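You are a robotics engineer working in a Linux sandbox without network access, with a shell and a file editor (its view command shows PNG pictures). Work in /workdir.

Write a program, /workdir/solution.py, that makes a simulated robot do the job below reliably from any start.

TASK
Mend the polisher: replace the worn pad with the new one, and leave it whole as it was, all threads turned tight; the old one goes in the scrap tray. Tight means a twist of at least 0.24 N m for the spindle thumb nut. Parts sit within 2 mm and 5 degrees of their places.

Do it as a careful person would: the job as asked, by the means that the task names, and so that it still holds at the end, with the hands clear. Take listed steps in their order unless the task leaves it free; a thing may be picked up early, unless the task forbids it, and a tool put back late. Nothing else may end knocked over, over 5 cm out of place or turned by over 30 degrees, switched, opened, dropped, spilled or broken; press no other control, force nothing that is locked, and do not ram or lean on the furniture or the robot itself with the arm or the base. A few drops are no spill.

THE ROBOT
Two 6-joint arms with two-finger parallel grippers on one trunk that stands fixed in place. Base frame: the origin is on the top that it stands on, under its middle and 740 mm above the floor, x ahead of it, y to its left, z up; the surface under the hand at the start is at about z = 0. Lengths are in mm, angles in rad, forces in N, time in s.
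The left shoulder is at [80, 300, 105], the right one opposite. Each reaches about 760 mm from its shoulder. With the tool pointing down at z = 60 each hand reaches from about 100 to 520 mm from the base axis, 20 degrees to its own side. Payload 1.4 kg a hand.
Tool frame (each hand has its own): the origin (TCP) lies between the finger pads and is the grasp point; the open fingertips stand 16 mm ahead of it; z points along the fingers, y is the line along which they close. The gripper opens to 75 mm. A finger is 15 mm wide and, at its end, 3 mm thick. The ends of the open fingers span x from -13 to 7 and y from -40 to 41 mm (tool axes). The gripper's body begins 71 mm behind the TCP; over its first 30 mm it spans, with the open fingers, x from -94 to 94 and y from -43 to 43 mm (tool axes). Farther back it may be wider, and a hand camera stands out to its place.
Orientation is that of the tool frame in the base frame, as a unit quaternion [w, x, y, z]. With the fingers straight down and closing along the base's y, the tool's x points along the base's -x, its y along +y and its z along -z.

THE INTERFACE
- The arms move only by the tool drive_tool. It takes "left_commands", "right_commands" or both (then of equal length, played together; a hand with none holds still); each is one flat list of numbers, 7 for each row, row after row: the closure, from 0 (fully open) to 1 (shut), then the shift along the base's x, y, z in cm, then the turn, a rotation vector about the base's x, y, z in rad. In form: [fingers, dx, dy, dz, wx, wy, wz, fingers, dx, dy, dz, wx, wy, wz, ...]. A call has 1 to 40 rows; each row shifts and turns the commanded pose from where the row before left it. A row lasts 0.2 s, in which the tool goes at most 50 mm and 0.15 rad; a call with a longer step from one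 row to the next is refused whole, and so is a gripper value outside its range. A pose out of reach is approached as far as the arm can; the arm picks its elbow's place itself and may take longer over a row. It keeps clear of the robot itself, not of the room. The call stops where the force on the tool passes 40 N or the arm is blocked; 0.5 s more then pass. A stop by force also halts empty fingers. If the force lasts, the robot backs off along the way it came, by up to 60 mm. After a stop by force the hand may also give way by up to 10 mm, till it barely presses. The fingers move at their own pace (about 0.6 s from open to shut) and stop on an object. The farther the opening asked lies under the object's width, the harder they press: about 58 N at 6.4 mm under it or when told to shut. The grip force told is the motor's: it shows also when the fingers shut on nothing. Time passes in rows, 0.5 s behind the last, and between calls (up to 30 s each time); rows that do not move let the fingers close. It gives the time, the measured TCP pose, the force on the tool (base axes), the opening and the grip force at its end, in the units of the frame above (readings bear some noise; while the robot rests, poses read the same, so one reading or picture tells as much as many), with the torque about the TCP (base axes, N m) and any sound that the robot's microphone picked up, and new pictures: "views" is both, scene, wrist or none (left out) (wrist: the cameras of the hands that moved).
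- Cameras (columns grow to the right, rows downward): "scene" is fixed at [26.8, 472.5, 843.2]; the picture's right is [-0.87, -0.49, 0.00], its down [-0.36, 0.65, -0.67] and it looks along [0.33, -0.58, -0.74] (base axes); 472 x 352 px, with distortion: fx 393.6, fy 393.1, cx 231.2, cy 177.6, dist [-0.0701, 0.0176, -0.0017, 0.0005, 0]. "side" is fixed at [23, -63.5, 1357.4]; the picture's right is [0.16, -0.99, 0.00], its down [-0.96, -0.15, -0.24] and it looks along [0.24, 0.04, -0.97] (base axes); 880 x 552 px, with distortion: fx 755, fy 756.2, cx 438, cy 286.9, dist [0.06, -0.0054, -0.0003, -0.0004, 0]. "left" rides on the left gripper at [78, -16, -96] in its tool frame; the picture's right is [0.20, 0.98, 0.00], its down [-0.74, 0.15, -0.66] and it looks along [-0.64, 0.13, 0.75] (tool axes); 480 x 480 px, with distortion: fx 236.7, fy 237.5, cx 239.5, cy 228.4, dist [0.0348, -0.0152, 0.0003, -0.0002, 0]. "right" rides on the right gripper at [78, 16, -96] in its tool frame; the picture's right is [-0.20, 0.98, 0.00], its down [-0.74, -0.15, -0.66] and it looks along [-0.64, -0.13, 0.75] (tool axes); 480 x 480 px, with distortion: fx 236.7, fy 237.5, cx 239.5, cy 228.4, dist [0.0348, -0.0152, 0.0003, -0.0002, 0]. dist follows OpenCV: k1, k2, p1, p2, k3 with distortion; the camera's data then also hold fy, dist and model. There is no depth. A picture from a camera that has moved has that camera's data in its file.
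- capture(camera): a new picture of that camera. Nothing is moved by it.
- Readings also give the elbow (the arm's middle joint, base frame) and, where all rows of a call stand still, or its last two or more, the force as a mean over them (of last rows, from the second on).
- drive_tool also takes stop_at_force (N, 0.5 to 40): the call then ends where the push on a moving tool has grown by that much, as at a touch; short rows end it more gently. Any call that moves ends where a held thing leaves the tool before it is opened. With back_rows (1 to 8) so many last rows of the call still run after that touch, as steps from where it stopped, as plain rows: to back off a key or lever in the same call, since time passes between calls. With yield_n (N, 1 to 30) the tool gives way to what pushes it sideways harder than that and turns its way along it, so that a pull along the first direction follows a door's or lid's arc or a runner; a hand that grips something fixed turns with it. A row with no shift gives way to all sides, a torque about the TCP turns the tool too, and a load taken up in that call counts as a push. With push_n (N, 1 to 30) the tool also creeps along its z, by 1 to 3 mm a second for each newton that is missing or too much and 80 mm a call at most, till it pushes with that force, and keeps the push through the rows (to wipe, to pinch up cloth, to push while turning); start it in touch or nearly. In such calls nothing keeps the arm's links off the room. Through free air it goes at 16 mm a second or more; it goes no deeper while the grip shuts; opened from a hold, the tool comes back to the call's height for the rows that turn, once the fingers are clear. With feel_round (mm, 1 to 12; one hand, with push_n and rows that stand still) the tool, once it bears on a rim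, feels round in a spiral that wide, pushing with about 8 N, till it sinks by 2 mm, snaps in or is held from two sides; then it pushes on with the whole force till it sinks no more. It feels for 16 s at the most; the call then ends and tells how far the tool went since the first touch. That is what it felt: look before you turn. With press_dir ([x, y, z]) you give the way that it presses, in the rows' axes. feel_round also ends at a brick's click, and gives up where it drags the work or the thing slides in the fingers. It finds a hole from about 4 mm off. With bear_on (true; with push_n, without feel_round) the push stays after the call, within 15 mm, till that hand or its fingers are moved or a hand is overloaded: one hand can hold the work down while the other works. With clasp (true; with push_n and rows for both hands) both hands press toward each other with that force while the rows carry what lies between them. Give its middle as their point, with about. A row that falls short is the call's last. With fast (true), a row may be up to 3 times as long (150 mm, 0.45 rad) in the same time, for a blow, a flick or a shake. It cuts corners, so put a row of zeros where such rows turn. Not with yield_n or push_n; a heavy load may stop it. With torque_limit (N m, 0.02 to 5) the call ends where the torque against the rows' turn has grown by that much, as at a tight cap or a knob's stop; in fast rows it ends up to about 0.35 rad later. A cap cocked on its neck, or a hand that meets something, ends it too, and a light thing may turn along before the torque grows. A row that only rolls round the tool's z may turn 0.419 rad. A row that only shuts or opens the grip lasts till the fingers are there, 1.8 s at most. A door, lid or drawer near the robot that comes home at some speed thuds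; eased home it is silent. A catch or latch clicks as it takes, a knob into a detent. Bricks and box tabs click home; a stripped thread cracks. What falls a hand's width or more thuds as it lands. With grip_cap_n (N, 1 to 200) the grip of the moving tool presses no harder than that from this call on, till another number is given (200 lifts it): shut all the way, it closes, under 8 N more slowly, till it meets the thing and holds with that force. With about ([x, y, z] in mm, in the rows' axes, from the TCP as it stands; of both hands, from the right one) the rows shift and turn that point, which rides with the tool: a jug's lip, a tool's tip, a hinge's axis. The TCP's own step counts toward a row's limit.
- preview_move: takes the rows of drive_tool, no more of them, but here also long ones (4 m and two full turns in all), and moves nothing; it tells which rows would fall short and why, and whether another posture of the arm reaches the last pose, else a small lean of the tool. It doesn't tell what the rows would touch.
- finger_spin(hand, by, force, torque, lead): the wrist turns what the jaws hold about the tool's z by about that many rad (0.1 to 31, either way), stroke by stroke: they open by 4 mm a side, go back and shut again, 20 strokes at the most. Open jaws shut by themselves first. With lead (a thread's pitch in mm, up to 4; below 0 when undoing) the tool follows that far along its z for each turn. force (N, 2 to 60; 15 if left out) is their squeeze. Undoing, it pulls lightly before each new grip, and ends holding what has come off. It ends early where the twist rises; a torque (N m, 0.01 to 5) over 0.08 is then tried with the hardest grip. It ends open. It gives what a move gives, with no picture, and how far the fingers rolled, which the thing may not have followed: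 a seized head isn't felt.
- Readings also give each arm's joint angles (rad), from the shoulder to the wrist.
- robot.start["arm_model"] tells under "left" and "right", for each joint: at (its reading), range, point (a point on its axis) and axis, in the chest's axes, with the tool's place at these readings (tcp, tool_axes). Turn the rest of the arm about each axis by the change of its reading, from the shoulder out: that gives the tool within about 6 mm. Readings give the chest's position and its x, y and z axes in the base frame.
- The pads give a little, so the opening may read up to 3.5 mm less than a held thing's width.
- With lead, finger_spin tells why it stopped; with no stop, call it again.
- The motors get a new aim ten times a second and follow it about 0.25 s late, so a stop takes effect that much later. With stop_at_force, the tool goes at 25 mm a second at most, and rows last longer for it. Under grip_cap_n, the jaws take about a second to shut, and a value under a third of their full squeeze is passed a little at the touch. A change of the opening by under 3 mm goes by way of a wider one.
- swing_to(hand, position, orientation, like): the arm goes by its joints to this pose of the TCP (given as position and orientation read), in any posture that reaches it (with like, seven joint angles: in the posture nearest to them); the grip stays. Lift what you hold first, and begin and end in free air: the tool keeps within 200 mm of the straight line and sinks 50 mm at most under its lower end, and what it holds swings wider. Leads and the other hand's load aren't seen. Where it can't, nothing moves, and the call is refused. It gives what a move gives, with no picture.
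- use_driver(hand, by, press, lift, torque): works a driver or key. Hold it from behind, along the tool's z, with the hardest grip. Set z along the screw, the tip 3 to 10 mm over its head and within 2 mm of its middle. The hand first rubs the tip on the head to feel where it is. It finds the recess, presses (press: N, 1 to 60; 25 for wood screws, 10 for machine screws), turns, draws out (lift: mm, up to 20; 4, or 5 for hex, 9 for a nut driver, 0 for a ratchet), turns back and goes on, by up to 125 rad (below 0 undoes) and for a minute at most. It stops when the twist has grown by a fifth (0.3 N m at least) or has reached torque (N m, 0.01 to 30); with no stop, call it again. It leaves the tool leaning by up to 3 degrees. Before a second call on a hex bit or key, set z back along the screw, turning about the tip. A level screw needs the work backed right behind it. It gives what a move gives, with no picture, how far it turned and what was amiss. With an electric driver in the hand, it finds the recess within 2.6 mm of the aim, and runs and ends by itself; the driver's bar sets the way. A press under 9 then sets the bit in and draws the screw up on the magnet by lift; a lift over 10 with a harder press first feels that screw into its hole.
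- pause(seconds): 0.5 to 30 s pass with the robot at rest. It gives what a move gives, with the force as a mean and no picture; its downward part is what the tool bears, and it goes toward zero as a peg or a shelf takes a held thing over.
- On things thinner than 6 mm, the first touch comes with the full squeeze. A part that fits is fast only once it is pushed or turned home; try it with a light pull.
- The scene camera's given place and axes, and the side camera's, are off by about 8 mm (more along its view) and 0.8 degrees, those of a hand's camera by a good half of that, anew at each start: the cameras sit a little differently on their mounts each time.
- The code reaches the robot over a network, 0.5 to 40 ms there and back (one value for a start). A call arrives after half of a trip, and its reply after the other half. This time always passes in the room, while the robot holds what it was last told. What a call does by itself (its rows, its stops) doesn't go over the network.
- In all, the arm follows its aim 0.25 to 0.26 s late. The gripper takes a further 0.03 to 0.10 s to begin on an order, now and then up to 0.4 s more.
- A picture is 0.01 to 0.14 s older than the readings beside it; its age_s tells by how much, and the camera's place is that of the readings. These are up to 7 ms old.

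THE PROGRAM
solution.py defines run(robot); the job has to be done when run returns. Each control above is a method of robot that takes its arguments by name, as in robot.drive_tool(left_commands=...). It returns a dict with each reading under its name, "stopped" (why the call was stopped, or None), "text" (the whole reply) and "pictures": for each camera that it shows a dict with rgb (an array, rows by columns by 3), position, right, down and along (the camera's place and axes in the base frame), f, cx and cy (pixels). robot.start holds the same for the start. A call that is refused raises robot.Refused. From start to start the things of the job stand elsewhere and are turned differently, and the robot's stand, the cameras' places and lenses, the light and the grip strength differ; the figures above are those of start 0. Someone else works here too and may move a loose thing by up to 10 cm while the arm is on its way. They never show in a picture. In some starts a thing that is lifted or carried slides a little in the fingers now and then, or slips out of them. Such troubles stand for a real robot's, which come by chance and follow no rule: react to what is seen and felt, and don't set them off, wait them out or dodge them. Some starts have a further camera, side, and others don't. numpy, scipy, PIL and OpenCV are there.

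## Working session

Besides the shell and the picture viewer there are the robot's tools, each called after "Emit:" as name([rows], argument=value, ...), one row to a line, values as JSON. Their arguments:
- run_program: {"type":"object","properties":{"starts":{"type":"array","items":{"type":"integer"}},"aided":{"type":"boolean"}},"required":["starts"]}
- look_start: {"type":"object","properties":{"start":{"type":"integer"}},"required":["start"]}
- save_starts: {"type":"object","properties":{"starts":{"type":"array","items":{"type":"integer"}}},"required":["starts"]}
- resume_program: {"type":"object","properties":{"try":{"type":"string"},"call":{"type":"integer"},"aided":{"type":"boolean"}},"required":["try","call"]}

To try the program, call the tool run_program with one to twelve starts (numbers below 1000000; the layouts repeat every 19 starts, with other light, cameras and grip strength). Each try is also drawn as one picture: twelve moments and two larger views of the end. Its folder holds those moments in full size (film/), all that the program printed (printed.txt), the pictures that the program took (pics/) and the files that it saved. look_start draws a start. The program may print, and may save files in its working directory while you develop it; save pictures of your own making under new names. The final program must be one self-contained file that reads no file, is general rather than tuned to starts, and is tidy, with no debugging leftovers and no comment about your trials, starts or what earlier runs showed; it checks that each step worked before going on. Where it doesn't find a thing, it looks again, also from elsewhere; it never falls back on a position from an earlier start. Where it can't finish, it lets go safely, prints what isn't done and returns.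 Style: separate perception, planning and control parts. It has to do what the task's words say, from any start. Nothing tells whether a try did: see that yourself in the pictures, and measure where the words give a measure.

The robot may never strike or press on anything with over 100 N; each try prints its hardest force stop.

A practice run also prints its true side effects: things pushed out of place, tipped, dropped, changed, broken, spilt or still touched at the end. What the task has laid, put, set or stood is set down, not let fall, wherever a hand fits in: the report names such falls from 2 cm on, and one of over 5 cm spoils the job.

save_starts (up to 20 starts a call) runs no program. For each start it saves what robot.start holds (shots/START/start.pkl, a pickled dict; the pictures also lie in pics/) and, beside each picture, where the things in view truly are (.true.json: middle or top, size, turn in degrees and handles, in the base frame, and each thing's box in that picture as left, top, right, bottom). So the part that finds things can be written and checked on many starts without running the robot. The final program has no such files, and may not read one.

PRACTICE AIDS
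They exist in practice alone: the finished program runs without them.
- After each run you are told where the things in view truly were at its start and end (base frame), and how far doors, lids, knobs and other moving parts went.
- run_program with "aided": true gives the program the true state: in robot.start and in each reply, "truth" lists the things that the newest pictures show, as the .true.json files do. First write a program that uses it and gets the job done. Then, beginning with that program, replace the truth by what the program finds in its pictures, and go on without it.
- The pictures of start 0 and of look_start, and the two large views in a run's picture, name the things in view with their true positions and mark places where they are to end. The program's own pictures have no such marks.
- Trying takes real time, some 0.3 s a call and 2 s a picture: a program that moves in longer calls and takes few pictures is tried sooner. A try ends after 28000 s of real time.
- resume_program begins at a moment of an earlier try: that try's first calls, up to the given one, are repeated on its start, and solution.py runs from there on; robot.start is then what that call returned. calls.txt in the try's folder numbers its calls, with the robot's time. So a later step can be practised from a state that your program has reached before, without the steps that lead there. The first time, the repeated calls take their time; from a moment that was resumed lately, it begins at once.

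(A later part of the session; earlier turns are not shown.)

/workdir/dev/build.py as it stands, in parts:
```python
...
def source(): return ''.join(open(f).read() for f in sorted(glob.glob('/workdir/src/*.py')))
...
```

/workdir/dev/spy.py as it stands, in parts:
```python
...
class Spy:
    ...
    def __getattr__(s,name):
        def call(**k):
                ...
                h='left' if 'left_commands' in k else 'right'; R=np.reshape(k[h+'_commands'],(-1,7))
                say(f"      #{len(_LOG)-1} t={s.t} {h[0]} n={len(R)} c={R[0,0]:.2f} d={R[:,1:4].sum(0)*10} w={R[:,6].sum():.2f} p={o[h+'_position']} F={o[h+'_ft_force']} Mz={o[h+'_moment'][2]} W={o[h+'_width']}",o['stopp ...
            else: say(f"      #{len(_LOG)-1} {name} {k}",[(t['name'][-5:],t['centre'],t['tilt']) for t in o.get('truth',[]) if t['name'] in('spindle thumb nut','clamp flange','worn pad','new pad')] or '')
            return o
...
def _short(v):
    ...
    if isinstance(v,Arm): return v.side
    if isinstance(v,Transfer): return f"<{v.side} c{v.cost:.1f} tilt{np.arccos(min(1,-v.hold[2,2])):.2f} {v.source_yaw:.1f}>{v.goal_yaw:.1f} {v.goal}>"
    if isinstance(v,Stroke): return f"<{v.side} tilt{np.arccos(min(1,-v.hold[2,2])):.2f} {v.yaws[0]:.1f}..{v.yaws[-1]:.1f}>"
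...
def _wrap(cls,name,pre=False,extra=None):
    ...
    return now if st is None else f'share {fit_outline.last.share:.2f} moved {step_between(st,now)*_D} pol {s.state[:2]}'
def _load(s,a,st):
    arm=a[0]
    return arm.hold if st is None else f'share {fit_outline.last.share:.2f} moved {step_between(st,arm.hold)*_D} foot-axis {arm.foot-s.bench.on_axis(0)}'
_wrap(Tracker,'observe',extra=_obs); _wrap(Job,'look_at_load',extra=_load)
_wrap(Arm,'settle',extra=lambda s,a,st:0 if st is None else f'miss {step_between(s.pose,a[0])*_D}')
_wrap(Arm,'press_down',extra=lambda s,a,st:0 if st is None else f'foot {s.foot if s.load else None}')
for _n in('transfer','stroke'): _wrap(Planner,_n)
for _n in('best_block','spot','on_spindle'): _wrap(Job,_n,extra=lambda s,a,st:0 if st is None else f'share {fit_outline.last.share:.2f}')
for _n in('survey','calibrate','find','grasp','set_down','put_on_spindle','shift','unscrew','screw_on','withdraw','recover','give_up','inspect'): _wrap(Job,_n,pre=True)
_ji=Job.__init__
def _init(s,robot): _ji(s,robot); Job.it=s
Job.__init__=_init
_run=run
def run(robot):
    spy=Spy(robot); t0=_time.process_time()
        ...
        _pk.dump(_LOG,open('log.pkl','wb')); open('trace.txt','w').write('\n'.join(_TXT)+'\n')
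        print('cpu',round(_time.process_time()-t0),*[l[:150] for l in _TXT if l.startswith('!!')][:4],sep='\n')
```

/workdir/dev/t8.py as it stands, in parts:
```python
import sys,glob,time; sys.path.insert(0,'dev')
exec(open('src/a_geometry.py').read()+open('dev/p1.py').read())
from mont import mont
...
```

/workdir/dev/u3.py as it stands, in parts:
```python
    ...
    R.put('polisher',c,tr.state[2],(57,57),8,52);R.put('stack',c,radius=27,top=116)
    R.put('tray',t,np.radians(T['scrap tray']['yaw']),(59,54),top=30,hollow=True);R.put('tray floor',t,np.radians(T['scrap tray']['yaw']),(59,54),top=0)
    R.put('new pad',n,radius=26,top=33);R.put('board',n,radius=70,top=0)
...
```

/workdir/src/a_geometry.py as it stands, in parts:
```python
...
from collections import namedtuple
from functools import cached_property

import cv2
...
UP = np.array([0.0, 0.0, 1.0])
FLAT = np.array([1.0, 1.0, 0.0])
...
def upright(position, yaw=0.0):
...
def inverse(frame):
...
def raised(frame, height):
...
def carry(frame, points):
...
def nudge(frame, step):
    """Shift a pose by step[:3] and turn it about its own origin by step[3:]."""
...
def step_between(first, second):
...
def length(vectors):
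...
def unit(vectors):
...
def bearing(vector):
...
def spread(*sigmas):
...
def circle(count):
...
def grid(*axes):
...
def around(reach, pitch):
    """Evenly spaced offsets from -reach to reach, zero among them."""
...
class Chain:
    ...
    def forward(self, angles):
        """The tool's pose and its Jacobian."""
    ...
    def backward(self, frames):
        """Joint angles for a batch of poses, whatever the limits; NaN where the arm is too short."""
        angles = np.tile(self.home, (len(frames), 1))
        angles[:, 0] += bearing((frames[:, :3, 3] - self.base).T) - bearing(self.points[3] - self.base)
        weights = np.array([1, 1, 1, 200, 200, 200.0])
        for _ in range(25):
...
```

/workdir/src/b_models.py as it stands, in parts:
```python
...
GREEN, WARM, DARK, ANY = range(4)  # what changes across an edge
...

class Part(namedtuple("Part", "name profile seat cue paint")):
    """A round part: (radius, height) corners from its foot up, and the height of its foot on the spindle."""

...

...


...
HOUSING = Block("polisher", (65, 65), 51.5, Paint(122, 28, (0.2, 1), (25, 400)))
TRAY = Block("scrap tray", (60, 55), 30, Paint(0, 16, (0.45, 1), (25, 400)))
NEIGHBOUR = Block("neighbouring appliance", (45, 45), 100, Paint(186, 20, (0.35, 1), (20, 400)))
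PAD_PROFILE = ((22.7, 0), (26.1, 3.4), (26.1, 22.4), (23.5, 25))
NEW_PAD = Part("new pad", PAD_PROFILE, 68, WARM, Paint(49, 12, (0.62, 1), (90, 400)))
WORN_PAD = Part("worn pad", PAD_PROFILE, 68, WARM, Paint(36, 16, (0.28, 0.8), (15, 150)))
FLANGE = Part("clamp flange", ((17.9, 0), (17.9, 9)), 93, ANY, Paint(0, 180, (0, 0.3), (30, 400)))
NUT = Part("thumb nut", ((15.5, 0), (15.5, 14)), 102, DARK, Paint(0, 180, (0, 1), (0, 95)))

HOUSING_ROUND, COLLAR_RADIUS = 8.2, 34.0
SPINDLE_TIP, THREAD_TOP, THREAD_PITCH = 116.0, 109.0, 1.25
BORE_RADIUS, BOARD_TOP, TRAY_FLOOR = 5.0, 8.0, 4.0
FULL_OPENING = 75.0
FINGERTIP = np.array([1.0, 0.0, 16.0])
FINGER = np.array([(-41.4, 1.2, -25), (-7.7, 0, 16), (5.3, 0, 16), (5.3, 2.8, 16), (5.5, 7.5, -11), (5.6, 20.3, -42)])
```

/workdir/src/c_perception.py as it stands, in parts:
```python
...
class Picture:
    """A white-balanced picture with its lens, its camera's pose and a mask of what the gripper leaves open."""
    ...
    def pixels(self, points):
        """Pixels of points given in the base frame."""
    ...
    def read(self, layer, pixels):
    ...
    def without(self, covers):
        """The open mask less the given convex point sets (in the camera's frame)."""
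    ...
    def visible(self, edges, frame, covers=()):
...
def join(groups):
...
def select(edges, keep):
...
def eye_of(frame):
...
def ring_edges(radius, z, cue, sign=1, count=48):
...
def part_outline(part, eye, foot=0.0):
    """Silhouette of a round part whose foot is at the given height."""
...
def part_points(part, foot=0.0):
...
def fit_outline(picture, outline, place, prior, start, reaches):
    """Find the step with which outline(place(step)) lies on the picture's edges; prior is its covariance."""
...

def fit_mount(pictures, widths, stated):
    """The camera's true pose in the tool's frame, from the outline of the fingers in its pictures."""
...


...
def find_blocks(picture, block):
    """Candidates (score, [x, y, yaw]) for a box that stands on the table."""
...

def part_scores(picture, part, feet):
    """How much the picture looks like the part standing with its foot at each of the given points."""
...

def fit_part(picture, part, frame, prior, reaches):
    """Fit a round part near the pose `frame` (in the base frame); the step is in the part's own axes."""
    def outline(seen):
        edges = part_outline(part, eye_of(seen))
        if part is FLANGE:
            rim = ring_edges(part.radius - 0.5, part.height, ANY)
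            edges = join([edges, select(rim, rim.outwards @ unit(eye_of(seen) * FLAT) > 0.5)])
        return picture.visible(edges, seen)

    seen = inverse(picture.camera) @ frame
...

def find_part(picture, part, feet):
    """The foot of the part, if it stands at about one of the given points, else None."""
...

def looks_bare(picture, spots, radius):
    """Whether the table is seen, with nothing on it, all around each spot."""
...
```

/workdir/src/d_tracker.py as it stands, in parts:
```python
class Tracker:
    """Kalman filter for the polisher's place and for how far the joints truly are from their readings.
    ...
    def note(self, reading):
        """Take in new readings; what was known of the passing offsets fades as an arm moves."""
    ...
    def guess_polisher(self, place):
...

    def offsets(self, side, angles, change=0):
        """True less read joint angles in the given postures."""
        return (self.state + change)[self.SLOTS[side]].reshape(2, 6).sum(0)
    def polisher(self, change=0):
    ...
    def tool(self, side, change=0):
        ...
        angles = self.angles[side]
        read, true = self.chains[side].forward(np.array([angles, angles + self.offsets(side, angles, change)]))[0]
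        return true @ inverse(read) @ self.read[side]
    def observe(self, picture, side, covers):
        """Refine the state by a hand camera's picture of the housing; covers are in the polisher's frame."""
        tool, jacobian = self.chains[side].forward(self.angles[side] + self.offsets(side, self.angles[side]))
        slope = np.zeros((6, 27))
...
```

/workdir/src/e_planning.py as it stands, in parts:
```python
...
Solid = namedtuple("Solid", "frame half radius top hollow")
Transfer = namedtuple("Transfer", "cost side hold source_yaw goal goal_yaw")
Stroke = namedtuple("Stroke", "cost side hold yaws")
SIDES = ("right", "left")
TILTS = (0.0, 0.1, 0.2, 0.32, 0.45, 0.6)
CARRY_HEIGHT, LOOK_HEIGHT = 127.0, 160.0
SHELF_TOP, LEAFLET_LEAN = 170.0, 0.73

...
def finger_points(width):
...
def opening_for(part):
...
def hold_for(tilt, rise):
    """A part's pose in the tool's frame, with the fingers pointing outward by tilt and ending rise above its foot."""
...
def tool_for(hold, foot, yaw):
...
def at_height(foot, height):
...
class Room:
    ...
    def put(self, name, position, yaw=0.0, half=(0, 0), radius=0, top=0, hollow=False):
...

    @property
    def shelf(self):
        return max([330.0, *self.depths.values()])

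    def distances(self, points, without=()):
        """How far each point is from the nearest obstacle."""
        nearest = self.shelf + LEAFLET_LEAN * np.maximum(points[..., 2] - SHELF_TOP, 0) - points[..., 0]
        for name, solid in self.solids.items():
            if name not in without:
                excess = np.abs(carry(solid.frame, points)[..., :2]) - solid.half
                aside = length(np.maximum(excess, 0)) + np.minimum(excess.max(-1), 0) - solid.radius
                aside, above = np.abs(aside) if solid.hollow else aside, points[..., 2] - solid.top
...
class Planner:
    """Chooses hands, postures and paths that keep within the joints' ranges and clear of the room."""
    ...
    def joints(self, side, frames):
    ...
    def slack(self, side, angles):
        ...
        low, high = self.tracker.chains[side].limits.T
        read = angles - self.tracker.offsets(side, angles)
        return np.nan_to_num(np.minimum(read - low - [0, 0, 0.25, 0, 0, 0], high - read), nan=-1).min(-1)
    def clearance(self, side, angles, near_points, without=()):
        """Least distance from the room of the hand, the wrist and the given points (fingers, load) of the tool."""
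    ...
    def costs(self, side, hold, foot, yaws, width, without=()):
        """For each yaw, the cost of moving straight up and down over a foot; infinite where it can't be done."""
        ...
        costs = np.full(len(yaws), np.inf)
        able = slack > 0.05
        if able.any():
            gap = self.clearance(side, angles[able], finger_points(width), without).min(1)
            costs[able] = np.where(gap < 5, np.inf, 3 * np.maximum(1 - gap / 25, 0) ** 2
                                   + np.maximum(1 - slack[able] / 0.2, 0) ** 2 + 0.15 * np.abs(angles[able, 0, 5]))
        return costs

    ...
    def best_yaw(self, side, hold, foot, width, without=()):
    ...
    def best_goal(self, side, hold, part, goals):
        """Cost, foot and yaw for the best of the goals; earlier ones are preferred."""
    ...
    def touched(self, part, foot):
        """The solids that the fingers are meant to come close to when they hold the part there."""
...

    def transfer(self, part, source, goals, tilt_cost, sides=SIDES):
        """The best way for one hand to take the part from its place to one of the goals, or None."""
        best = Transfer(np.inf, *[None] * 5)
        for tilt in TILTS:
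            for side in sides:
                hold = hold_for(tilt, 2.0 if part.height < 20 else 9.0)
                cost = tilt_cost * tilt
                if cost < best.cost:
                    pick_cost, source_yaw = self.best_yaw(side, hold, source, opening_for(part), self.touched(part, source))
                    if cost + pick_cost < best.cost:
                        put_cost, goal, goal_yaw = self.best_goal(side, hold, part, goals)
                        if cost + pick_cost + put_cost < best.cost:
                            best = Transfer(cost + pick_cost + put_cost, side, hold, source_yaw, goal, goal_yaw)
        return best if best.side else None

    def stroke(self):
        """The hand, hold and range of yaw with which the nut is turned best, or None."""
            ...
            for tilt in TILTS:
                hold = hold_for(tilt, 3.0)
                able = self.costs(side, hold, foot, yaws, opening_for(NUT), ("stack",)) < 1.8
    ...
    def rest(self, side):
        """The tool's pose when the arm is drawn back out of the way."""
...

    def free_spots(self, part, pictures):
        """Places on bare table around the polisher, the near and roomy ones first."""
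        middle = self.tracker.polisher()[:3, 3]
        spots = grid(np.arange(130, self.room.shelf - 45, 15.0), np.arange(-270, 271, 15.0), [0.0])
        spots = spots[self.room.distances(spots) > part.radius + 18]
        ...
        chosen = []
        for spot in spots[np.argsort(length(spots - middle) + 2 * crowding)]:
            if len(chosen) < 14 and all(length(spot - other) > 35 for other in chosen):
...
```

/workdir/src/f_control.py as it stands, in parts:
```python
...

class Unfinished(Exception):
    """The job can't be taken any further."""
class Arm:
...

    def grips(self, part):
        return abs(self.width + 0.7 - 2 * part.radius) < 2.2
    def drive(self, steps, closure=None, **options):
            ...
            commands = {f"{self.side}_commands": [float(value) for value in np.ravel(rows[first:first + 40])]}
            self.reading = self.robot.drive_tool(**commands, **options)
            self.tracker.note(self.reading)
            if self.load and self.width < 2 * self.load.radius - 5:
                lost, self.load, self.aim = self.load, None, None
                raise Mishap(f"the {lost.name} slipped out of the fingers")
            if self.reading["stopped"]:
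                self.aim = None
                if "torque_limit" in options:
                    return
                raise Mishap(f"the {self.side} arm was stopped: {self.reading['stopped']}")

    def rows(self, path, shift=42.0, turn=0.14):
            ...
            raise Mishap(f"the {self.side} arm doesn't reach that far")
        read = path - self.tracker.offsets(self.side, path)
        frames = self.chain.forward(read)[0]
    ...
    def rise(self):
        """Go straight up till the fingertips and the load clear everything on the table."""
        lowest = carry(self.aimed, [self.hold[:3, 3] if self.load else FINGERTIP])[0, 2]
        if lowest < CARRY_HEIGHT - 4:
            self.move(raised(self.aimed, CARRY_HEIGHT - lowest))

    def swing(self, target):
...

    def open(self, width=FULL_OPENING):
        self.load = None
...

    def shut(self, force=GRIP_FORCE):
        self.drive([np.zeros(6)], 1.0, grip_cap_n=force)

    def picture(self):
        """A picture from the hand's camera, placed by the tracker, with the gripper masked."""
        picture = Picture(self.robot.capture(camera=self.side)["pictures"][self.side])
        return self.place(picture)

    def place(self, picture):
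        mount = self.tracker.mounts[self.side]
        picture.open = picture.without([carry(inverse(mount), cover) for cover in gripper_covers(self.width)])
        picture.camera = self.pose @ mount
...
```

View /tmp/m.png

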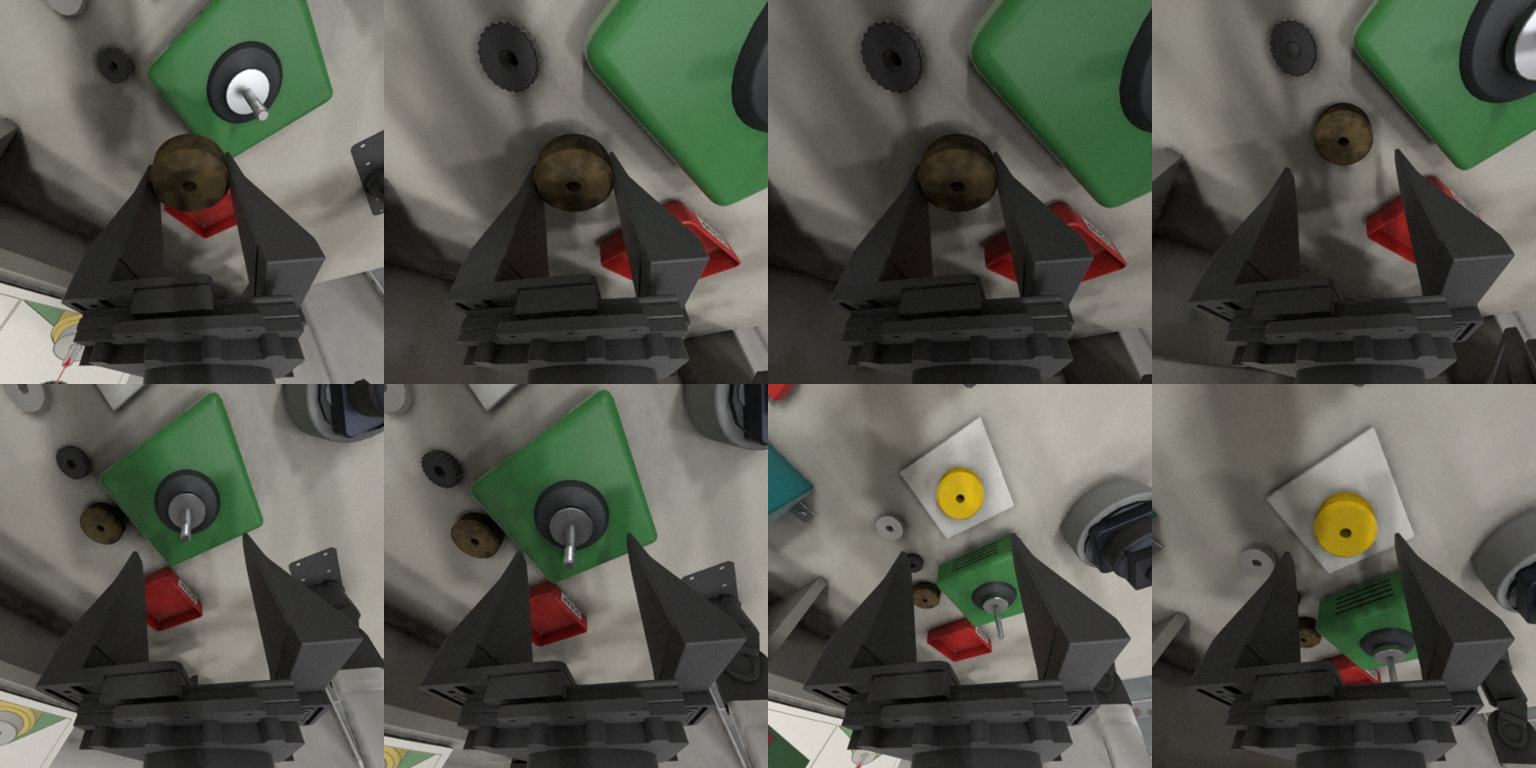

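```bash
cd /workdir; python - <<'E'
import re
def sub(f,a,b,n=1):
    s=open(f).read(); assert s.count(a)>=1,(f,a); open(f,'w').write(s.replace(a,b) if n==0 else s.replace(a,b,n))
f='src/a_geometry.py'
sub(f,"""        angles[:, 0] += bearing((frames[:, :3, 3] - self.base).T) - bearing(self.points[3] - self.base)
""","""        angles[:, 0] += self.axes[0, 2] * (bearing((frames[:, :3, 3] - self.base).T) - bearing(self.points[3] - self.base))
        roll = self.forward(angles)[0][:, :3, :3].swapaxes(1, 2) @ frames[:, :3, :3]
        angles[:, 5] += self.axes[5] @ self.tool[:3, 2] * bearing(roll[:, :2, 0].T)
""")
f='src/d_tracker.py'
sub(f,'''    def offsets(self, side, angles, change=0):
        """True less read joint angles in the given postures."""''','''    def offsets(self, side, change=0):
        """True less read joint angles."""''')
sub(f,"self.offsets(side, angles, change)","self.offsets(side, change)")
sub(f,"self.offsets(side, self.angles[side])","self.offsets(side)")
f='src/e_planning.py'
sub(f,"self.tracker.offsets(side, angles)","self.tracker.offsets(side)")
sub(f,"""        able = slack > 0.05
        if able.any():
            gap = self.clearance(side, angles[able], finger_points(width), without).min(1)
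            costs[able] = np.where(gap < 5, np.inf, 3 * np.maximum(1 - gap / 25, 0) ** 2
                                   + np.maximum(1 - slack[able] / 0.2, 0) ** 2 + 0.15 * np.abs(angles[able, 0, 5]))
""","""        able = slack > 0.02
        if able.any():
            gap, slack = self.clearance(side, angles[able], finger_points(width), without).min(1), slack[able]
            costs[able] = (3 * np.maximum(1 - gap / 25, 0) ** 2 + np.maximum(1 - slack / 0.2, 0) ** 2
                           + 0.15 * np.abs(angles[able, 0, 5]) + 10 * ((gap < 5) | (slack < 0.05)) + np.where(gap < 1, np.inf, 0))
""")
sub(f,'Transfer = namedtuple("Transfer", "cost side hold source_yaw goal goal_yaw")','Pick = namedtuple("Pick", "cost side hold yaw")')
sub(f,'''    def transfer(self, part, source, goals, tilt_cost, sides=SIDES):
        """The best way for one hand to take the part from its place to one of the goals, or None."""
        best = Transfer(np.inf, *[None] * 5)
        for tilt in TILTS:
            for side in sides:
                hold = hold_for(tilt, 2.0 if part.height < 20 else 9.0)
                cost = tilt_cost * tilt
                if cost < best.cost:
                    pick_cost, source_yaw = self.best_yaw(side, hold, source, opening_for(part), self.touched(part, source))
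                    if cost + pick_cost < best.cost:
                        put_cost, goal, goal_yaw = self.best_goal(side, hold, part, goals)
                        if cost + pick_cost + put_cost < best.cost:
                            best = Transfer(cost + pick_cost + put_cost, side, hold, source_yaw, goal, goal_yaw)
        return best if best.side else None
''','''    def pick(self, part, source, goals):
        """The best hand, hold and yaw for taking a part from its place to one of the goals, or None."""
        best = Pick(10, None, None, None)
        for tilt in TILTS:
            for side in SIDES:
                hold, cost = hold_for(tilt, part.grip), 3.5 * tilt
                if cost < best.cost:
                    pick_cost, yaw = self.best_yaw(side, hold, source, opening_for(part), self.touched(part, source))
                    if cost + pick_cost < best.cost:
                        cost += pick_cost + self.best_goal(side, hold, part, goals)[0]
                        best = Pick(cost, side, hold, yaw) if cost < best.cost else best
        return best if best.side else None
''')
sub(f,"hold = hold_for(tilt, 3.0)","hold = hold_for(tilt, NUT.grip)")
sub(f,'''    def free_spots(self, part, pictures):
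        """Places on bare table around the polisher, the near and roomy ones first."""
        middle = self.tracker.polisher()[:3, 3]
''','''    def free_spots(self, part, pictures, middle):
        """Places on bare table, the roomy ones near the given middle first."""
''')
sub(f,"np.argsort(length(spots - middle) + 2 * crowding)","np.argsort(length(spots - middle * FLAT) + 2 * crowding)")
f='src/b_models.py'
sub(f,'''"name profile seat cue paint")):
    """A round part: (radius, height) corners from its foot up, and the height of its foot on the spindle."""''','''"name profile seat grip cue paint")):
    """A round part: (radius, height) corners from its foot up, the height of its foot on the spindle,
    and how far above its foot the fingertips end when they hold it."""''')
sub(f,'PAD_PROFILE, 68, WARM','PAD_PROFILE, 68, 9, WARM',0)
sub(f,'93, ANY','93, 3, ANY'); sub(f,'102, DARK','102, 5, DARK')
sub(f,'''
HOUSING_ROUND,''','''OLD_STACK, NEW_STACK = (WORN_PAD, FLANGE, NUT), (NEW_PAD, FLANGE, NUT)

HOUSING_ROUND,''')
f='src/c_perception.py'
sub(f,'''        edges = part_outline(part, eye_of(seen))
        if part is FLANGE:
            rim = ring_edges(part.radius - 0.5, part.height, ANY)
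            edges = join([edges, select(rim, rim.outwards @ unit(eye_of(seen) * FLAT) > 0.5)])
        return picture.visible(edges, seen)
''','''        groups = [part_outline(part, eye_of(seen)), ring_edges(BORE_RADIUS, part.height, ANY, count=10)]
        if part is FLANGE:
            rim = ring_edges(part.radius - 0.5, part.height, ANY)
            groups.append(select(rim, rim.outwards @ unit(eye_of(seen) * FLAT) > 0.5))
        return picture.visible(join(groups), seen)
''')
s=open(f).read(); i=s.index('def find_part'); j=s.index('def looks_bare')
s=s[:i]+'''def find_part(picture, part, feet, aside, upward):
    """Merit and foot of the part if it stands within about `aside` and `upward` of one of the given points."""
    feet = feet[picture.read(picture.open, picture.pixels(feet + UP * part.height)) > 0]
    scores = part_scores(picture, part, feet) if len(feet) else np.zeros(1)
    best = (0.0, None)
    for _ in range(3):
        if scores.max() < 0.35:
            break
        foot, score = feet[scores.argmax()], scores.max()
        frame, share = fit_part(picture, part, pose(foot), spread(aside, aside, upward, 0.015, 0.015, 0.001), (5, 3, 2, 2))
        if share > 0.55 and score * share > best[0]:
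            best = (score * share, frame[:3, 3])
        scores[length(feet - foot) < part.radius] = 0
    return best


'''+s[j:]
open(f,'w').write(s)
f='src/f_control.py'
sub(f,"self.tracker.offsets(self.side, path)","self.tracker.offsets(self.side)")
sub(f,'''            self.reading = self.robot.drive_tool(**commands, **options)
''','''            try:
                self.reading = self.robot.drive_tool(**commands, **options)
            except self.robot.Refused as refusal:
                self.aim = None
                raise Mishap(f"a move was refused: {refusal}") from refusal
''')
sub(f,'''                if "torque_limit" in options:
                    return
''','''                if "torque" in self.reading["stopped"]:
                    return
''')
sub(f,'''    def grips(self, part):''','''    @property
    def lowest(self):
        """Height of the load's foot, or else of the fingertips."""
        return self.foot[2] if self.load else carry(self.pose, FINGER[1:3])[:, 2].min()

    @property
    def twist(self):
        """The torque with which the hand turns clockwise, as seen from above."""
        return self.reading[f"{self.side}_moment"][2]

    def grips(self, part):''')
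sub(f,'''        lowest = carry(self.aimed, [self.hold[:3, 3] if self.load else FINGERTIP])[0, 2]
        if lowest < CARRY_HEIGHT - 4:
            self.move(raised(self.aimed, CARRY_HEIGHT - lowest))
''','''        if self.lowest < CARRY_HEIGHT - 4:
            self.move(pose(self.aimed[:3, 3] * FLAT + UP * (self.pose[2, 3] + CARRY_HEIGHT - self.lowest), self.aimed[:3, :3]))
''')
sub(f,'''    def open(self, width=FULL_OPENING):''','''    def touch_down(self, height):
        """Lower the hand till it bears on something at about the given height."""
        depth = self.lowest - height + 4
        while self.press_down(depth) < 2.8 and self.lowest > height - 10:
            depth = 3

    def pull(self):
        """Pull up lightly; whether the hand came up. If it didn't, the pull is taken back."""
        before, level = self.pose, self.aimed
        self.move(raised(level, self.pose[2, 3] - level[2, 3] + 13), bearing_on=True)
        if self.pose[2, 3] - before[2, 3] > 5:
            return True
        self.move(level, bearing_on=True)
        return False

    def turn(self, path, pace, **options):
        """Follow a path of joint angles with at most pace (rad) a row, and keep striving for its end."""
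        rows = self.rows(np.vstack([self.planner.joints(self.side, [self.aimed]), path]), turn=pace)
        self.aim = self.chain.forward(path[-1])[0]
        self.drive(rows, fast=pace > 0.15, **options)

    def open(self, width=FULL_OPENING):''')
sub(f,'''        picture = Picture(self.robot.capture(camera=self.side)["pictures"][self.side])
        return self.place(picture)

    def place(self, picture):
        mount = self.tracker.mounts[self.side]
''','''        picture = Picture(self.robot.capture(camera=self.side)["pictures"][self.side])
        mount = self.tracker.mounts[self.side]
''')
open(f,'a').write('''

class Hands:
    """Both arms. One works at a time while the other is drawn back."""

    def __init__(self, robot, planner):
        self.planner = planner
        self.arms = {side: Arm(robot, planner, side) for side in SIDES}
        self.working = self.arms[SIDES[0]]

    def use(self, side):
        if self.working.side != side:
            self.withdraw()
        self.working = self.arms[side]
        return self.working

    def withdraw(self):
        self.working.rise()
        self.working.swing(self.planner.rest(self.working.side))

    def hover(self, hold, foot, yaw):
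        self.working.rise()
        self.working.swing(tool_for(hold, at_height(foot, CARRY_HEIGHT), yaw))
''')
E
cat > src/g_job.py <<'E'


# =============================================================================
# The job
# =============================================================================

class Bench:
    """Where the things are, kept in step with the planner's room."""

    def __init__(self, planner):
        self.tracker, self.room = planner.tracker, planner.room
        self.stack = {part: part.seat for part in OLD_STACK}
        self.lying, self.last_seen = {}, {}
        self.tray = self.board = None
        self.nut_threaded, self.nut_tight = True, False

    def on_axis(self, height):
        return at_height(self.tracker.polisher()[:3, 3], height)

    def foot(self, part):
        return self.on_axis(self.stack[part]) if part in self.stack else self.lying.get(part)

    def stacked(self):
        return tuple(sorted(self.stack, key=self.stack.get))

    def scrapped(self):
        return WORN_PAD in self.lying and self.in_tray(self.lying[WORN_PAD], WORN_PAD.radius - 6)

    def forget(self, part):
        if self.foot(part) is not None:
            self.last_seen[part] = self.foot(part)
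        self.stack.pop(part, None)
        self.lying.pop(part, None)
        self.room.solids.pop(part.name, None)

    def note_stacked(self, part, height):
        self.forget(part)
        self.stack[part] = height

    def note_lying(self, part, foot):
        self.forget(part)
        self.lying[part] = foot
        self.room.put(part.name, foot, radius=part.radius, top=foot[2] + part.height)

    def note_polisher(self):
        middle = self.on_axis(0)
        self.room.put(HOUSING.name, middle, self.tracker.state[2], np.subtract(HOUSING.half, 8), 8, HOUSING.top + 1)
        self.room.put("stack", middle, radius=28, top=SPINDLE_TIP)
        self.room.note_depth(HOUSING.name, middle[0] + HOUSING.half[0] + 1)

    def note_tray(self, place):
        self.tray = upright(place * FLAT, place[2])
        self.room.put(TRAY.name, place, place[2], np.subtract(TRAY.half, 2), top=TRAY.top, hollow=True)
        self.room.put("tray floor", place, place[2], TRAY.half, top=-20)
        self.room.note_depth(TRAY.name, place[0] + TRAY.half[0] + 6)

    def note_neighbour(self, place):
        self.room.put(NEIGHBOUR.name, place, 0, NEIGHBOUR.half, 8, NEIGHBOUR.top + 5)

    def note_board(self, middle):
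        self.board = middle * FLAT
        self.room.put("board", middle, radius=70, top=BOARD_TOP)

    def in_tray(self, points, margin=0.0):
        return (np.abs(carry(inverse(self.tray), points)[..., :2]) < np.subtract(TRAY.half, 3 + margin)).all(-1)

    def feet_around(self, part, middle, reach):
        """Points at which a loose part could stand, on whatever lies under them."""
        feet = middle * FLAT + grid(around(reach, 2.5), around(reach, 2.5), [0])
        feet = feet[(length(feet - middle * FLAT) <= reach) & (feet[:, 0] > 20) & (feet[:, 0] < self.room.shelf + 30)
                    & (length(feet - self.on_axis(0)) > COLLAR_RADIUS)]
        for other, foot in self.lying.items():
            if other is not part:
                feet = feet[length(feet - foot * FLAT) > other.radius + part.radius - 6]
        if self.board is not None:
            feet[length(feet - self.board) < 56, 2] = BOARD_TOP
        if self.tray is not None:
            feet[self.in_tray(feet), 2] = TRAY_FLOOR
        feet[(np.abs(carry(inverse(self.tracker.polisher()), feet)[:, :2]) < HOUSING.half).all(1), 2] = HOUSING.top
        return feet


class Scout:
    """Moves the cameras about and keeps the bench up to date."""

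    def __init__(self, robot, hands, bench):
        self.robot, self.hands, self.bench = robot, hands, bench
        self.planner, self.tracker = hands.planner, bench.tracker
        self.overviews = []

    def look(self, needs_polisher=False):
        """A picture from the working hand; the housing in it refines the hand's pose."""
        arm = self.hands.working
        picture = arm.picture()
        covers = [part_points(part, height) for part, height in self.bench.stack.items()]
        covers.append(np.vstack([circle(8) * 18 + UP * NEW_PAD.seat, circle(8) * 5 + UP * SPINDLE_TIP]))
        if arm.load:
            covers.append(carry(inverse(self.tracker.polisher()) @ arm.pose @ arm.hold, part_points(arm.load) * 1.1))
        if self.tracker.observe(picture, arm.side, covers):
            self.bench.note_polisher()
        elif needs_polisher:
            raise Astray("the polisher isn't seen where it was")
        return picture

    def fixed_views(self):
        cameras = [name for name in ("side", "scene") if name in self.robot.start["pictures"]]
        return [Picture(self.robot.capture(camera=name)["pictures"][name]) for name in cameras]

    def hand_views(self, spot=None):
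        """Pictures from above, one viewpoint after another: of the given spot, then of the whole bench."""
        arms = [self.hands.working] if self.hands.working.load else self.hands.arms.values()
        for arm in sorted(arms, key=lambda arm: 0 if spot is None else length(spot - arm.chain.base)):
            mirror = np.sign(arm.chain.base[1])
            views = [(spot, turn) for turn in (0, 0.7, -0.7) if spot is not None]
            views += [(np.array([x, y * mirror, 0.0]), 0) for x, y in ((300, 230), (330, 80), (190, 120), (220, -30))]
            for middle, turn in views:
                view = self.planner.viewpoint(arm.side, middle, turn)
                if view is not None:
                    self.hands.use(arm.side).rise()
                    arm.swing(view)
                    yield self.look()

    def survey(self):
        """Find the polisher, the tray and the new pad, and learn how each hand truly stands."""
        for side, arm in self.hands.arms.items():
            first, first_width = Picture(self.robot.start["pictures"][side]), arm.width
            arm.move(raised(arm.pose, max(CARRY_HEIGHT - arm.lowest, 10)))
            arm.swing(self.planner.rest(side))
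            arm.open()
            second = Picture(self.robot.capture(camera=side)["pictures"][side])
            self.tracker.mounts[side] = fit_mount([first, second], [first_width, arm.width], self.tracker.mounts[side])
        fixed = self.fixed_views()
        self.locate_polisher(fixed, SIDES[::-1])
        for picture in fixed:
            align_camera(picture, self.tracker.state[:3])
        self.overviews += fixed
        self.bench.note_tray(self.find_block(TRAY, self.overviews))
        neighbour = best_block(NEIGHBOUR, self.overviews)
        if neighbour is not None:
            self.bench.note_neighbour(neighbour)
        foot = at_height(self.find(NEW_PAD, fixed + self.overviews), BOARD_TOP)
        self.bench.note_board(foot)
        self.bench.note_lying(NEW_PAD, foot)

    def locate_polisher(self, pictures, sides):
        """Find the polisher roughly, then let each of the given hands see it from two viewpoints."""
        self.tracker.guess_polisher(self.find_block(HOUSING, pictures))
        self.bench.note_polisher()
        for side in sides:
            arm, seen = self.hands.use(side), []
            for turn in np.array([0, 0.5, -0.5, 0.25, -0.25]) * np.sign(arm.chain.base[1]):
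                view = self.planner.viewpoint(side, self.bench.on_axis(0), turn) if len(seen) < 2 else None
                if view is not None:
                    arm.rise()
                    arm.swing(view)
                    with suppress(Astray):
                        seen.append(self.look(needs_polisher=True))
            if not seen:
                raise Unfinished(f"the {side} hand's camera doesn't find the polisher")
            self.overviews += seen

    def find_block(self, block, pictures, near=None):
        """A box's place, from the given pictures or else from new ones."""
        for batch in chain([pictures], ([picture] for picture in self.hand_views(near))):
            place = best_block(block, batch)
            if place is not None:
                return place
        raise Unfinished(f"the {block.name} is nowhere to be seen")

    def spot(self, part, picture, middle, reach):
        """Look in one picture for a loose part around a point; note and return its foot."""
        merit, foot = find_part(picture, part, self.bench.feet_around(part, middle, reach), 5, 4 if part is NEW_PAD else 1.5)
        rival = {NUT: FLANGE, FLANGE: NUT}.get(part)
        if foot is None or rival and find_part(picture, rival, foot + grid(*[around(6, 2)] * 2, [0]), 5, 1.5)[0] > merit:
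            return None
        self.bench.note_lying(part, foot)
        return foot

    def on_spindle(self, part, picture):
        """Whether the part is seen on the spindle, above what is there already; notes its height."""
        low = max([NEW_PAD.seat] + [other.seat + other.height for other in self.bench.stack if other is not part])
        feet = np.array([self.bench.on_axis(height) for height in np.arange(low, SPINDLE_TIP - 3, 1.5)])
        _, foot = find_part(picture, part, feet, 0.7, 2)
        if foot is None or length(foot - self.bench.on_axis(foot[2])) > 3:
            return False
        self.bench.note_stacked(part, foot[2])
        return True

    def find(self, part, pictures=()):
        """Look for a part all over the bench; returns its foot."""
        self.bench.forget(part)
        for picture in chain(pictures, self.hand_views(self.bench.last_seen.get(part))):
            lately_held = part in self.bench.last_seen
            if lately_held and self.on_spindle(part, picture) or self.spot(part, picture, BENCH_MIDDLE, 400) is not None:
                return self.bench.foot(part)
        raise Unfinished(f"the {part.name} is nowhere to be seen")

    def check_load(self, picture):
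        """See how the held part sits in the fingers now."""
        arm = self.hands.working
        prior = spread(1.5, 1.5, 1.5, 0.02, 0.02, 0.001)
        frame, share = fit_part(picture, arm.load, arm.pose @ arm.hold, prior, (9, 6, 4, 3, 2, 2))
        if share > 0.5:
            arm.hold = inverse(arm.pose) @ frame


class Carrier:
    """Picks parts up and sets them down on the table, in the tray or on the spindle."""

    def __init__(self, scout):
        self.scout, self.hands, self.bench, self.planner = scout, scout.hands, scout.bench, scout.planner

    def goals(self, part):
        """Where the part belongs now, and places on the table for the time being."""
        bench = self.bench
        below = tuple(other for other in bench.stacked() if other is not part)
        goals = []
        if part is WORN_PAD:
            goals = [at_height(bench.tray[:3, 3], TRAY_FLOOR) - (nearer, 0, 0) for nearer in (12, 0)]
        elif part not in bench.stack and bench.scrapped() and (*below, part) == NEW_STACK[:len(below) + 1]:
            goals = [bench.on_axis(part.seat)]
        return goals, self.planner.free_spots(part, self.scout.overviews, (goals or [bench.on_axis(0)])[0])

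    def pick(self, part):
        """Take a part up, unless it turns out to lie elsewhere."""
        bench, planned = self.bench, self.bench.foot(part)
        goals, spots = self.goals(part)
        plan = self.planner.pick(part, planned, goals) or self.planner.pick(part, planned, spots)
        if plan is None:
            raise Unfinished(f"no hand can get at the {part.name}")
        arm, lying = self.hands.use(plan.side), part in bench.lying
        arm.rise()
        arm.open(opening_for(part))
        self.hands.hover(plan.hold, planned, plan.yaw)

        def tool(height):
            return raised(tool_for(plan.hold, bench.foot(part), plan.yaw), height)

        if lying:
            for height, reach in ((65, 125), (part.height + 6, 25)):
                arm.settle(tool(height), tries=1)
                foot = self.scout.spot(part, self.scout.look(), planned, reach)
                if foot is None:
                    bench.forget(part)
                if foot is None or length((foot - planned) * FLAT) > 15:
                    return
                planned = foot
        else:
            self.scout.look(needs_polisher=True)
        arm.settle(tool(0), tolerance=1.2)
        if lying and part.height < 20:
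            arm.touch_down(planned[2])
            bench.note_lying(part, at_height(planned, arm.lowest))
        self.grasp(arm, part, plan)

    def grasp(self, arm, part, plan):
        foot = self.bench.foot(part)
        if not arm.shut_on(part, tries=1 if part in self.bench.lying else 3):
            if part in self.bench.lying:
                self.bench.forget(part)
            raise Mishap(f"the fingers didn't close on the {part.name}")
        seen = inverse(arm.pose) @ upright(foot, plan.yaw)
        if not arm.pull():
            self.bench.nut_threaded |= part is NUT and part in self.bench.stack
            arm.open(opening_for(part))
            raise Mishap(f"the {part.name} doesn't come up")
        arm.load, arm.hold = part, nudge(plan.hold, step_between(plan.hold, seen) * [1, 0, 1, 0, 1, 0])
        self.bench.forget(part)

    def deliver(self, for_good=True):
        """Bring the held part to where it belongs if this hand can, else to the table."""
        arm = self.hands.working
        part = arm.load
        goals, spots = self.goals(part)
        for places in (goals if for_good else [], spots):
            cost, foot, yaw = self.planner.best_goal(arm.side, arm.hold, part, places)
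            if cost < np.inf:
                self.hands.hover(arm.hold, foot, yaw)
                self.bench.last_seen[part] = foot
                if foot[2] > HOUSING.top:
                    return self.put_on_spindle(arm, part, yaw)
                return self.set_down(arm, part, foot, yaw)
        raise Unfinished(f"there is no place within reach for the {part.name}")

    def set_down(self, arm, part, foot, yaw):
        picture = self.scout.look()
        self.scout.check_load(picture)
        if self.bench.in_tray(foot):
            picture.open = picture.without([carry(inverse(picture.camera) @ arm.pose @ arm.hold, part_points(part))])
            place = best_block(TRAY, [picture])
            self.bench.note_tray(self.scout.find_block(TRAY, [], foot) if place is None else place)
            if place is None or not self.bench.in_tray(foot, part.radius + 6):
                return
        arm.settle(tool_for(arm.hold, foot + UP * 8, yaw), tolerance=2.5, tries=2)
        arm.touch_down(foot[2])
        foot = at_height(arm.foot, foot[2])
        if abs(arm.lowest - foot[2]) > 9:
            raise Mishap(f"the {part.name} doesn't come to rest on a flat place")
        arm.open(2 * part.radius + 12)
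        arm.move(raised(arm.aimed, 55))
        if self.scout.spot(part, self.scout.look(), foot, 25) is None:
            self.bench.last_seen[part] = foot

    def put_on_spindle(self, arm, part, yaw):
        bench = self.bench
        for aside in ((0, 0), (1.8, 0), (-1.8, 0), (0, 1.5), (0, -1.5), (3.4, 0), (-3.4, 0)):
            for attempt in range(4):
                self.scout.check_load(self.scout.look(needs_polisher=True))
                target = tool_for(arm.hold, carry(upright(bench.on_axis(SPINDLE_TIP + 4), yaw), (*aside, 0)), yaw)
                if attempt and arm.miss(target) < 0.8:
                    break
                arm.settle(target)
            arm.press_down(arm.lowest - SPINDLE_TIP + 8)
            if arm.lowest < SPINDLE_TIP - 3:
                break
            arm.move(target)
        else:
            raise Mishap(f"the {part.name} doesn't go over the spindle")
        seat = THREAD_TOP if part is NUT else part.seat
        arm.touch_down(seat)
        if arm.lowest > seat + 3 and arm.press_down(6) and arm.lowest > seat + 4:
            raise Mishap(f"the {part.name} sticks on the spindle")
        arm.open(opening_for(part))
        arm.rise()
        self.scout.on_spindle(part, self.scout.look())


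class Turner:
    """Works the nut along its thread, stroke by stroke."""

    RUNNING_GRIP, HARD_GRIP = 24, 55
    SEATED, TIGHT = 0.2, 0.6  # N m as read; the readings may be 0.2 off

    def __init__(self, scout):
        self.scout, self.hands, self.bench, self.planner = scout, scout.hands, scout.bench, scout.planner
        self.stroke = None

    def tool(self, yaw):
        return tool_for(self.stroke.hold, self.bench.foot(NUT), yaw)

    def reach(self, direction):
        """Bring a hand over the nut; returns it and the yaws of a stroke in the given direction."""
        self.stroke = self.planner.stroke()
        if self.stroke is None:
            raise Unfinished("no hand can turn the nut")
        arm, yaws = self.hands.use(self.stroke.side), self.stroke.yaws[::direction]
        arm.rise()
        arm.open(opening_for(NUT))
        self.hands.hover(self.stroke.hold, self.bench.foot(NUT), yaws[0])
        self.scout.look(needs_polisher=True)
        return arm, yaws

    def grip(self, arm, yaw, force):
        arm.settle(self.tool(yaw), tolerance=1.5, tries=2)
        if not arm.shut_on(NUT, force, tries=3):
            raise Mishap("the fingers didn't close on the nut")

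    def wind(self, arm, yaws, push=0.0, **options):
        """Turn the gripped nut through the yaws, following it up or down its thread."""
        rise = THREAD_PITCH * (yaws[-1] - yaws[0]) / (2 * np.pi)
        self.bench.stack[NUT] = np.clip(self.bench.stack[NUT] + rise, NUT.seat, THREAD_TOP)
        arm.turn(self.planner.joints(arm.side, [raised(self.tool(yaw), -push) for yaw in yaws[1:]]), 0.28, **options)

    def wind_back(self, arm, yaws):
        """Let go and return to the first of the yaws."""
        now = np.argmin([length(step_between(arm.pose, self.tool(yaw))[3:]) for yaw in yaws])
        arm.open(opening_for(NUT))
        arm.turn(self.planner.joints(arm.side, [raised(self.tool(yaw), 2) for yaw in yaws[now::-1]]), 0.36)

    def unscrew(self):
        """Turn the nut till a light pull lifts it; it is then in the fingers."""
        bench = self.bench
        arm, yaws = self.reach(1)
        bench.nut_tight = False
        for count in range(int(75 / np.ptp(yaws))):
            self.grip(arm, yaws[0], self.RUNNING_GRIP if count else self.HARD_GRIP)
            self.wind(arm, yaws)
            hold = inverse(arm.pose) @ upright(bench.on_axis(THREAD_TOP), yaws[-1])
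            if bench.stack[NUT] > THREAD_TOP - 0.5 and arm.pull():
                arm.load, arm.hold, bench.nut_threaded = NUT, hold, False
                return bench.forget(NUT)
            self.wind_back(arm, yaws)
        raise Unfinished("the nut doesn't come off its thread")

    def screw_on(self):
        """Run the nut down till it meets the flange, and tighten it."""
        bench = self.bench
        arm, yaws = self.reach(-1)
        bench.nut_threaded = True
        for _ in range(int(75 / np.ptp(yaws))):
            self.grip(arm, yaws[0], self.RUNNING_GRIP)
            self.wind(arm, yaws, push=2.5, torque_limit=self.SEATED)
            seated = arm.reading["stopped"] or bench.stack[NUT] == NUT.seat and arm.twist > self.SEATED
            self.wind_back(arm, yaws)
            if seated and self.tighten(arm, yaws):
                arm.rise()
                self.scout.on_spindle(NUT, self.scout.look())
                bench.nut_tight = True
                return
        raise Mishap("the nut doesn't get tight")

    def tighten(self, arm, yaws):
        """Turn on in small steps with a hard grip; whether the twist grew enough."""
        self.grip(arm, yaws[0], self.HARD_GRIP)
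        tight = False
        for count, yaw in enumerate(np.arange(yaws[0], yaws[-1], -0.05)[1:25]):
            arm.move(self.tool(yaw), bearing_on=True)
            if arm.twist > self.TIGHT:
                arm.drive([np.zeros(6)])
                tight = arm.twist > self.TIGHT - 0.08
            if tight or count > 9 and arm.twist < self.SEATED:
                break
        if tight:
            arm.open(opening_for(NUT))
        else:
            self.wind_back(arm, yaws)
        return tight


class Job:
    """Does whatever the state of the bench calls for next, so that a mishap only costs a step."""

    def __init__(self, robot):
        planner = Planner(Tracker(robot.start))
        self.hands, self.bench = Hands(robot, planner), Bench(planner)
        self.scout = Scout(robot, self.hands, self.bench)
        self.carrier, self.turner = Carrier(self.scout), Turner(self.scout)

    def next_step(self):
        bench, stack = self.bench, self.bench.stacked()
        missing = [part for part in (WORN_PAD, *NEW_STACK) if bench.foot(part) is None]
        if self.hands.working.load:
            return self.carrier.deliver
        if missing:
            return partial(self.scout.find, missing[0])
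        if stack != NEW_STACK[:len(stack)]:
            return self.turner.unscrew if bench.nut_threaded else partial(self.carrier.pick, stack[-1])
        if not bench.scrapped():
            return partial(self.carrier.pick, WORN_PAD)
        if stack != NEW_STACK:
            return partial(self.carrier.pick, NEW_STACK[len(stack)])
        return None if bench.nut_tight else self.turner.screw_on

    def recover(self, mishap):
        arm = self.hands.working
        if not arm.load:
            arm.open(max(arm.width + 10, opening_for(NUT)))
        arm.rise()
        if isinstance(mishap, Astray):
            self.hands.withdraw()
            self.scout.locate_polisher(self.scout.fixed_views(), [arm.side])

    def mend(self):
        self.scout.survey()
        mishap = None
        for _ in range(70):
            try:
                if mishap:
                    self.recover(mishap)
                mishap, step = None, self.next_step()
                if step is None:
                    return
                step()
            except Mishap as error:
                print(f"Trying again: {error}.")
                mishap = error
        raise Unfinished("too many steps went wrong")

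    def clear_hands(self):
        with suppress(Mishap, Unfinished):
            if self.hands.working.load:
                self.carrier.deliver(for_good=False)
        with suppress(Mishap):
            self.hands.working.open(max(self.hands.working.width, opening_for(NUT)))
            self.hands.withdraw()

    def undone(self):
        bench = self.bench
        checks = {"the worn pad isn't in the scrap tray": bench.scrapped(),
                  **{f"the {part.name} isn't on the spindle": part in bench.stack for part in NEW_STACK},
                  "the nut hasn't been tightened": bench.nut_tight}
        return [words for words, done in checks.items() if not done]


def run(robot):
    job = Job(robot)
    try:
        job.mend()
    except (Mishap, Unfinished) as error:
        print(f"Giving up: {error}.")
    job.clear_hands()
    print(f"Not done: {'; '.join(job.undone())}." if job.undone() else "The polisher is mended.")
E
python - <<'E'
def sub(f,a,b,n=1):
    s=open(f).read(); assert s.count(a)>=1,(f,a); open(f,'w').write(s.replace(a,b) if n==0 else s.replace(a,b,n))
sub('src/a_geometry.py','''from functools import cached_property
''','''from contextlib import suppress
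from functools import cached_property, partial
from itertools import chain
''')
f='src/c_perception.py'
sub(f,'''def part_scores(''','''def best_block(block, pictures):
    """A box's place in the picture that shows it best, or None; drawings of it on the shelf lie farther off."""
    found = [min([box for box in find_blocks(picture, block) if box[0] > 0.25], key=lambda box: box[1][0], default=(0, None))
             for picture in pictures]
    return max(found, key=lambda box: box[0], default=(0, None))[1]


def align_camera(picture, polisher):
    """Shift a fixed camera so that it sees the polisher at the given place."""
    gaps = [(polisher - place) * FLAT for _, place in find_blocks(picture, HOUSING)]
    picture.camera[:3, 3] += min([gap for gap in gaps if length(gap) < 60], key=length, default=0)


def part_scores(''')
f='src/e_planning.py'
sub(f,'''    @property
    def shelf(self):''','''    def note_depth(self, name, depth):
        self.depths[name] = depth

    @property
    def shelf(self):''')
sub(f,'SHELF_TOP, LEAFLET_LEAN','BENCH_MIDDLE = np.array([260.0, 0.0, 0.0])\nSHELF_TOP, LEAFLET_LEAN')
f='src/f_control.py'
sub(f,'''class Unfinished(''','''class Astray(Mishap):
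    """The polisher has to be found anew."""


class Unfinished(''')
sub(f,'''    def shut(self, force=GRIP_FORCE):
        self.drive([np.zeros(6)], 1.0, grip_cap_n=force)
''','''    def shut_on(self, part, force=GRIP_FORCE, tries=1):
        """Grip the part. If the fingers meet the wider thing under it, they try again a little higher."""
        for left in reversed(range(tries)):
            self.drive([np.zeros(6)], 1.0, grip_cap_n=force)
            if self.grips(part):
                return True
            too_wide = self.width > 2 * part.radius
            self.open(opening_for(part))
            if not (left and too_wide):
                break
            self.settle(raised(self.pose, 2.5), tries=1)
        return False
''')
s=open('dev/spy.py').read()
s=s.replace('''    if isinstance(v,Transfer): return f"<{v.side} c{v.cost:.1f} tilt{np.arccos(min(1,-v.hold[2,2])):.2f} {v.source_yaw:.1f}>{v.goal_yaw:.1f} {v.goal}>"''','''    if isinstance(v,Pick): return f"<{v.side} c{v.cost:.1f} tilt{np.arccos(min(1,-v.hold[2,2])):.2f} {v.yaw:.1f}>"''')
i=s.index('def _load'); j=s.index('_ji=')
s=s[:i]+'''def _load(s,a,st):
    arm=s.hands.working
    return arm.hold if st is None else f'share {fit_outline.last.share:.2f} moved {step_between(st,arm.hold)*_D} foot-axis {arm.foot-s.bench.on_axis(0)}'
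_wrap(Tracker,'observe',extra=_obs); _wrap(Scout,'check_load',extra=_load)
_wrap(Arm,'settle',extra=lambda s,a,st:0 if st is None else f'miss {step_between(s.pose,a[0])*_D}')
_wrap(Arm,'press_down',extra=lambda s,a,st:0 if st is None else f'low {s.lowest:.1f}')
_wrap(Arm,'pull'); _wrap(Arm,'shut_on',extra=lambda s,a,st:0 if st is None else f'low {s.lowest:.1f}')
for _n in('pick','stroke'): _wrap(Planner,_n)
_wrap(Scout,'spot',extra=lambda s,a,st:0 if st is None else f'share {fit_outline.last.share:.2f}')
_wrap(Scout,'on_spindle',extra=lambda s,a,st:0 if st is None else f'share {fit_outline.last.share:.2f} z {s.bench.stack.get(a[0],0):.1f}')
_wrap(Bench,'note_tray')
for _c,_ns in((Scout,'survey locate_polisher find'),(Carrier,'pick set_down put_on_spindle'),(Turner,'unscrew screw_on tighten'),(Job,'recover clear_hands'),(Hands,'withdraw')):
    for _n in _ns.split(): _wrap(_c,_n,pre=True)
'''+s[j:]
s=s.replace('''W={o[h+'_width']}",o['stopped'] or '',*[l for l in o['text'].split('\\n') if 'sound' in l.lower() or 'heard' in l.lower()])''','''W={o[h+'_width']}",o['stopped'] or '',*[l for l in o['text'].split('\\n') if not l.startswith(('left','right','chest','time','stopped'))],*[f"nut {t['centre'][2]}/{t['yaw']}" for t in o.get('truth',[]) if t['name']=='spindle thumb nut' and abs(R[:,6].sum())>0.03])''')
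s=s.replace("print('cpu',round(_time.process_time()-t0),*[l[:150] for l in _TXT if l.startswith('!!')][:4],sep='\\n')","print('cpu',round(_time.process_time()-t0))")
open('dev/spy.py','w').write(s)
E
python dev/build.py spy; python -m pyflakes solution.py 2>&1 | head; python -c "import solution"; python - <<'E'
import sys,pickle; sys.path.insert(0,'dev')
import build; exec(build.source())
np.set_printoptions(precision=2,suppress=True)
L=pickle.load(open('runs/007_start10/log.pkl','rb'))
tr=Tracker(L[0][2])
for s,i in (('left',22),('left',28),('right',16),('right',18)):
    tr.note(L[i][2]); print(tr.angles[s], tr.chains[s].backward(np.array([tr.read[s]])))
E
```

```text
python3.13: No module named pyflakes
[ 0.8   0.01  1.74  1.38  1.58 -1.76] [[ 0.8   0.01  1.74  1.38  1.58 -1.76]]
[ 0.83  0.01  1.84  1.31  1.6  -2.05] [[ 0.83  0.01  1.84  1.31  1.6  -2.05]]
[ 1.08  0.63  0.79  1.26  1.57 -0.  ] [[ 1.08  0.63  0.8   1.26  1.57 -0.  ]]
[1.13 0.83 0.45 1.47 1.81 0.48] [[1.13 0.83 0.44 1.47 1.81 0.48]]
```

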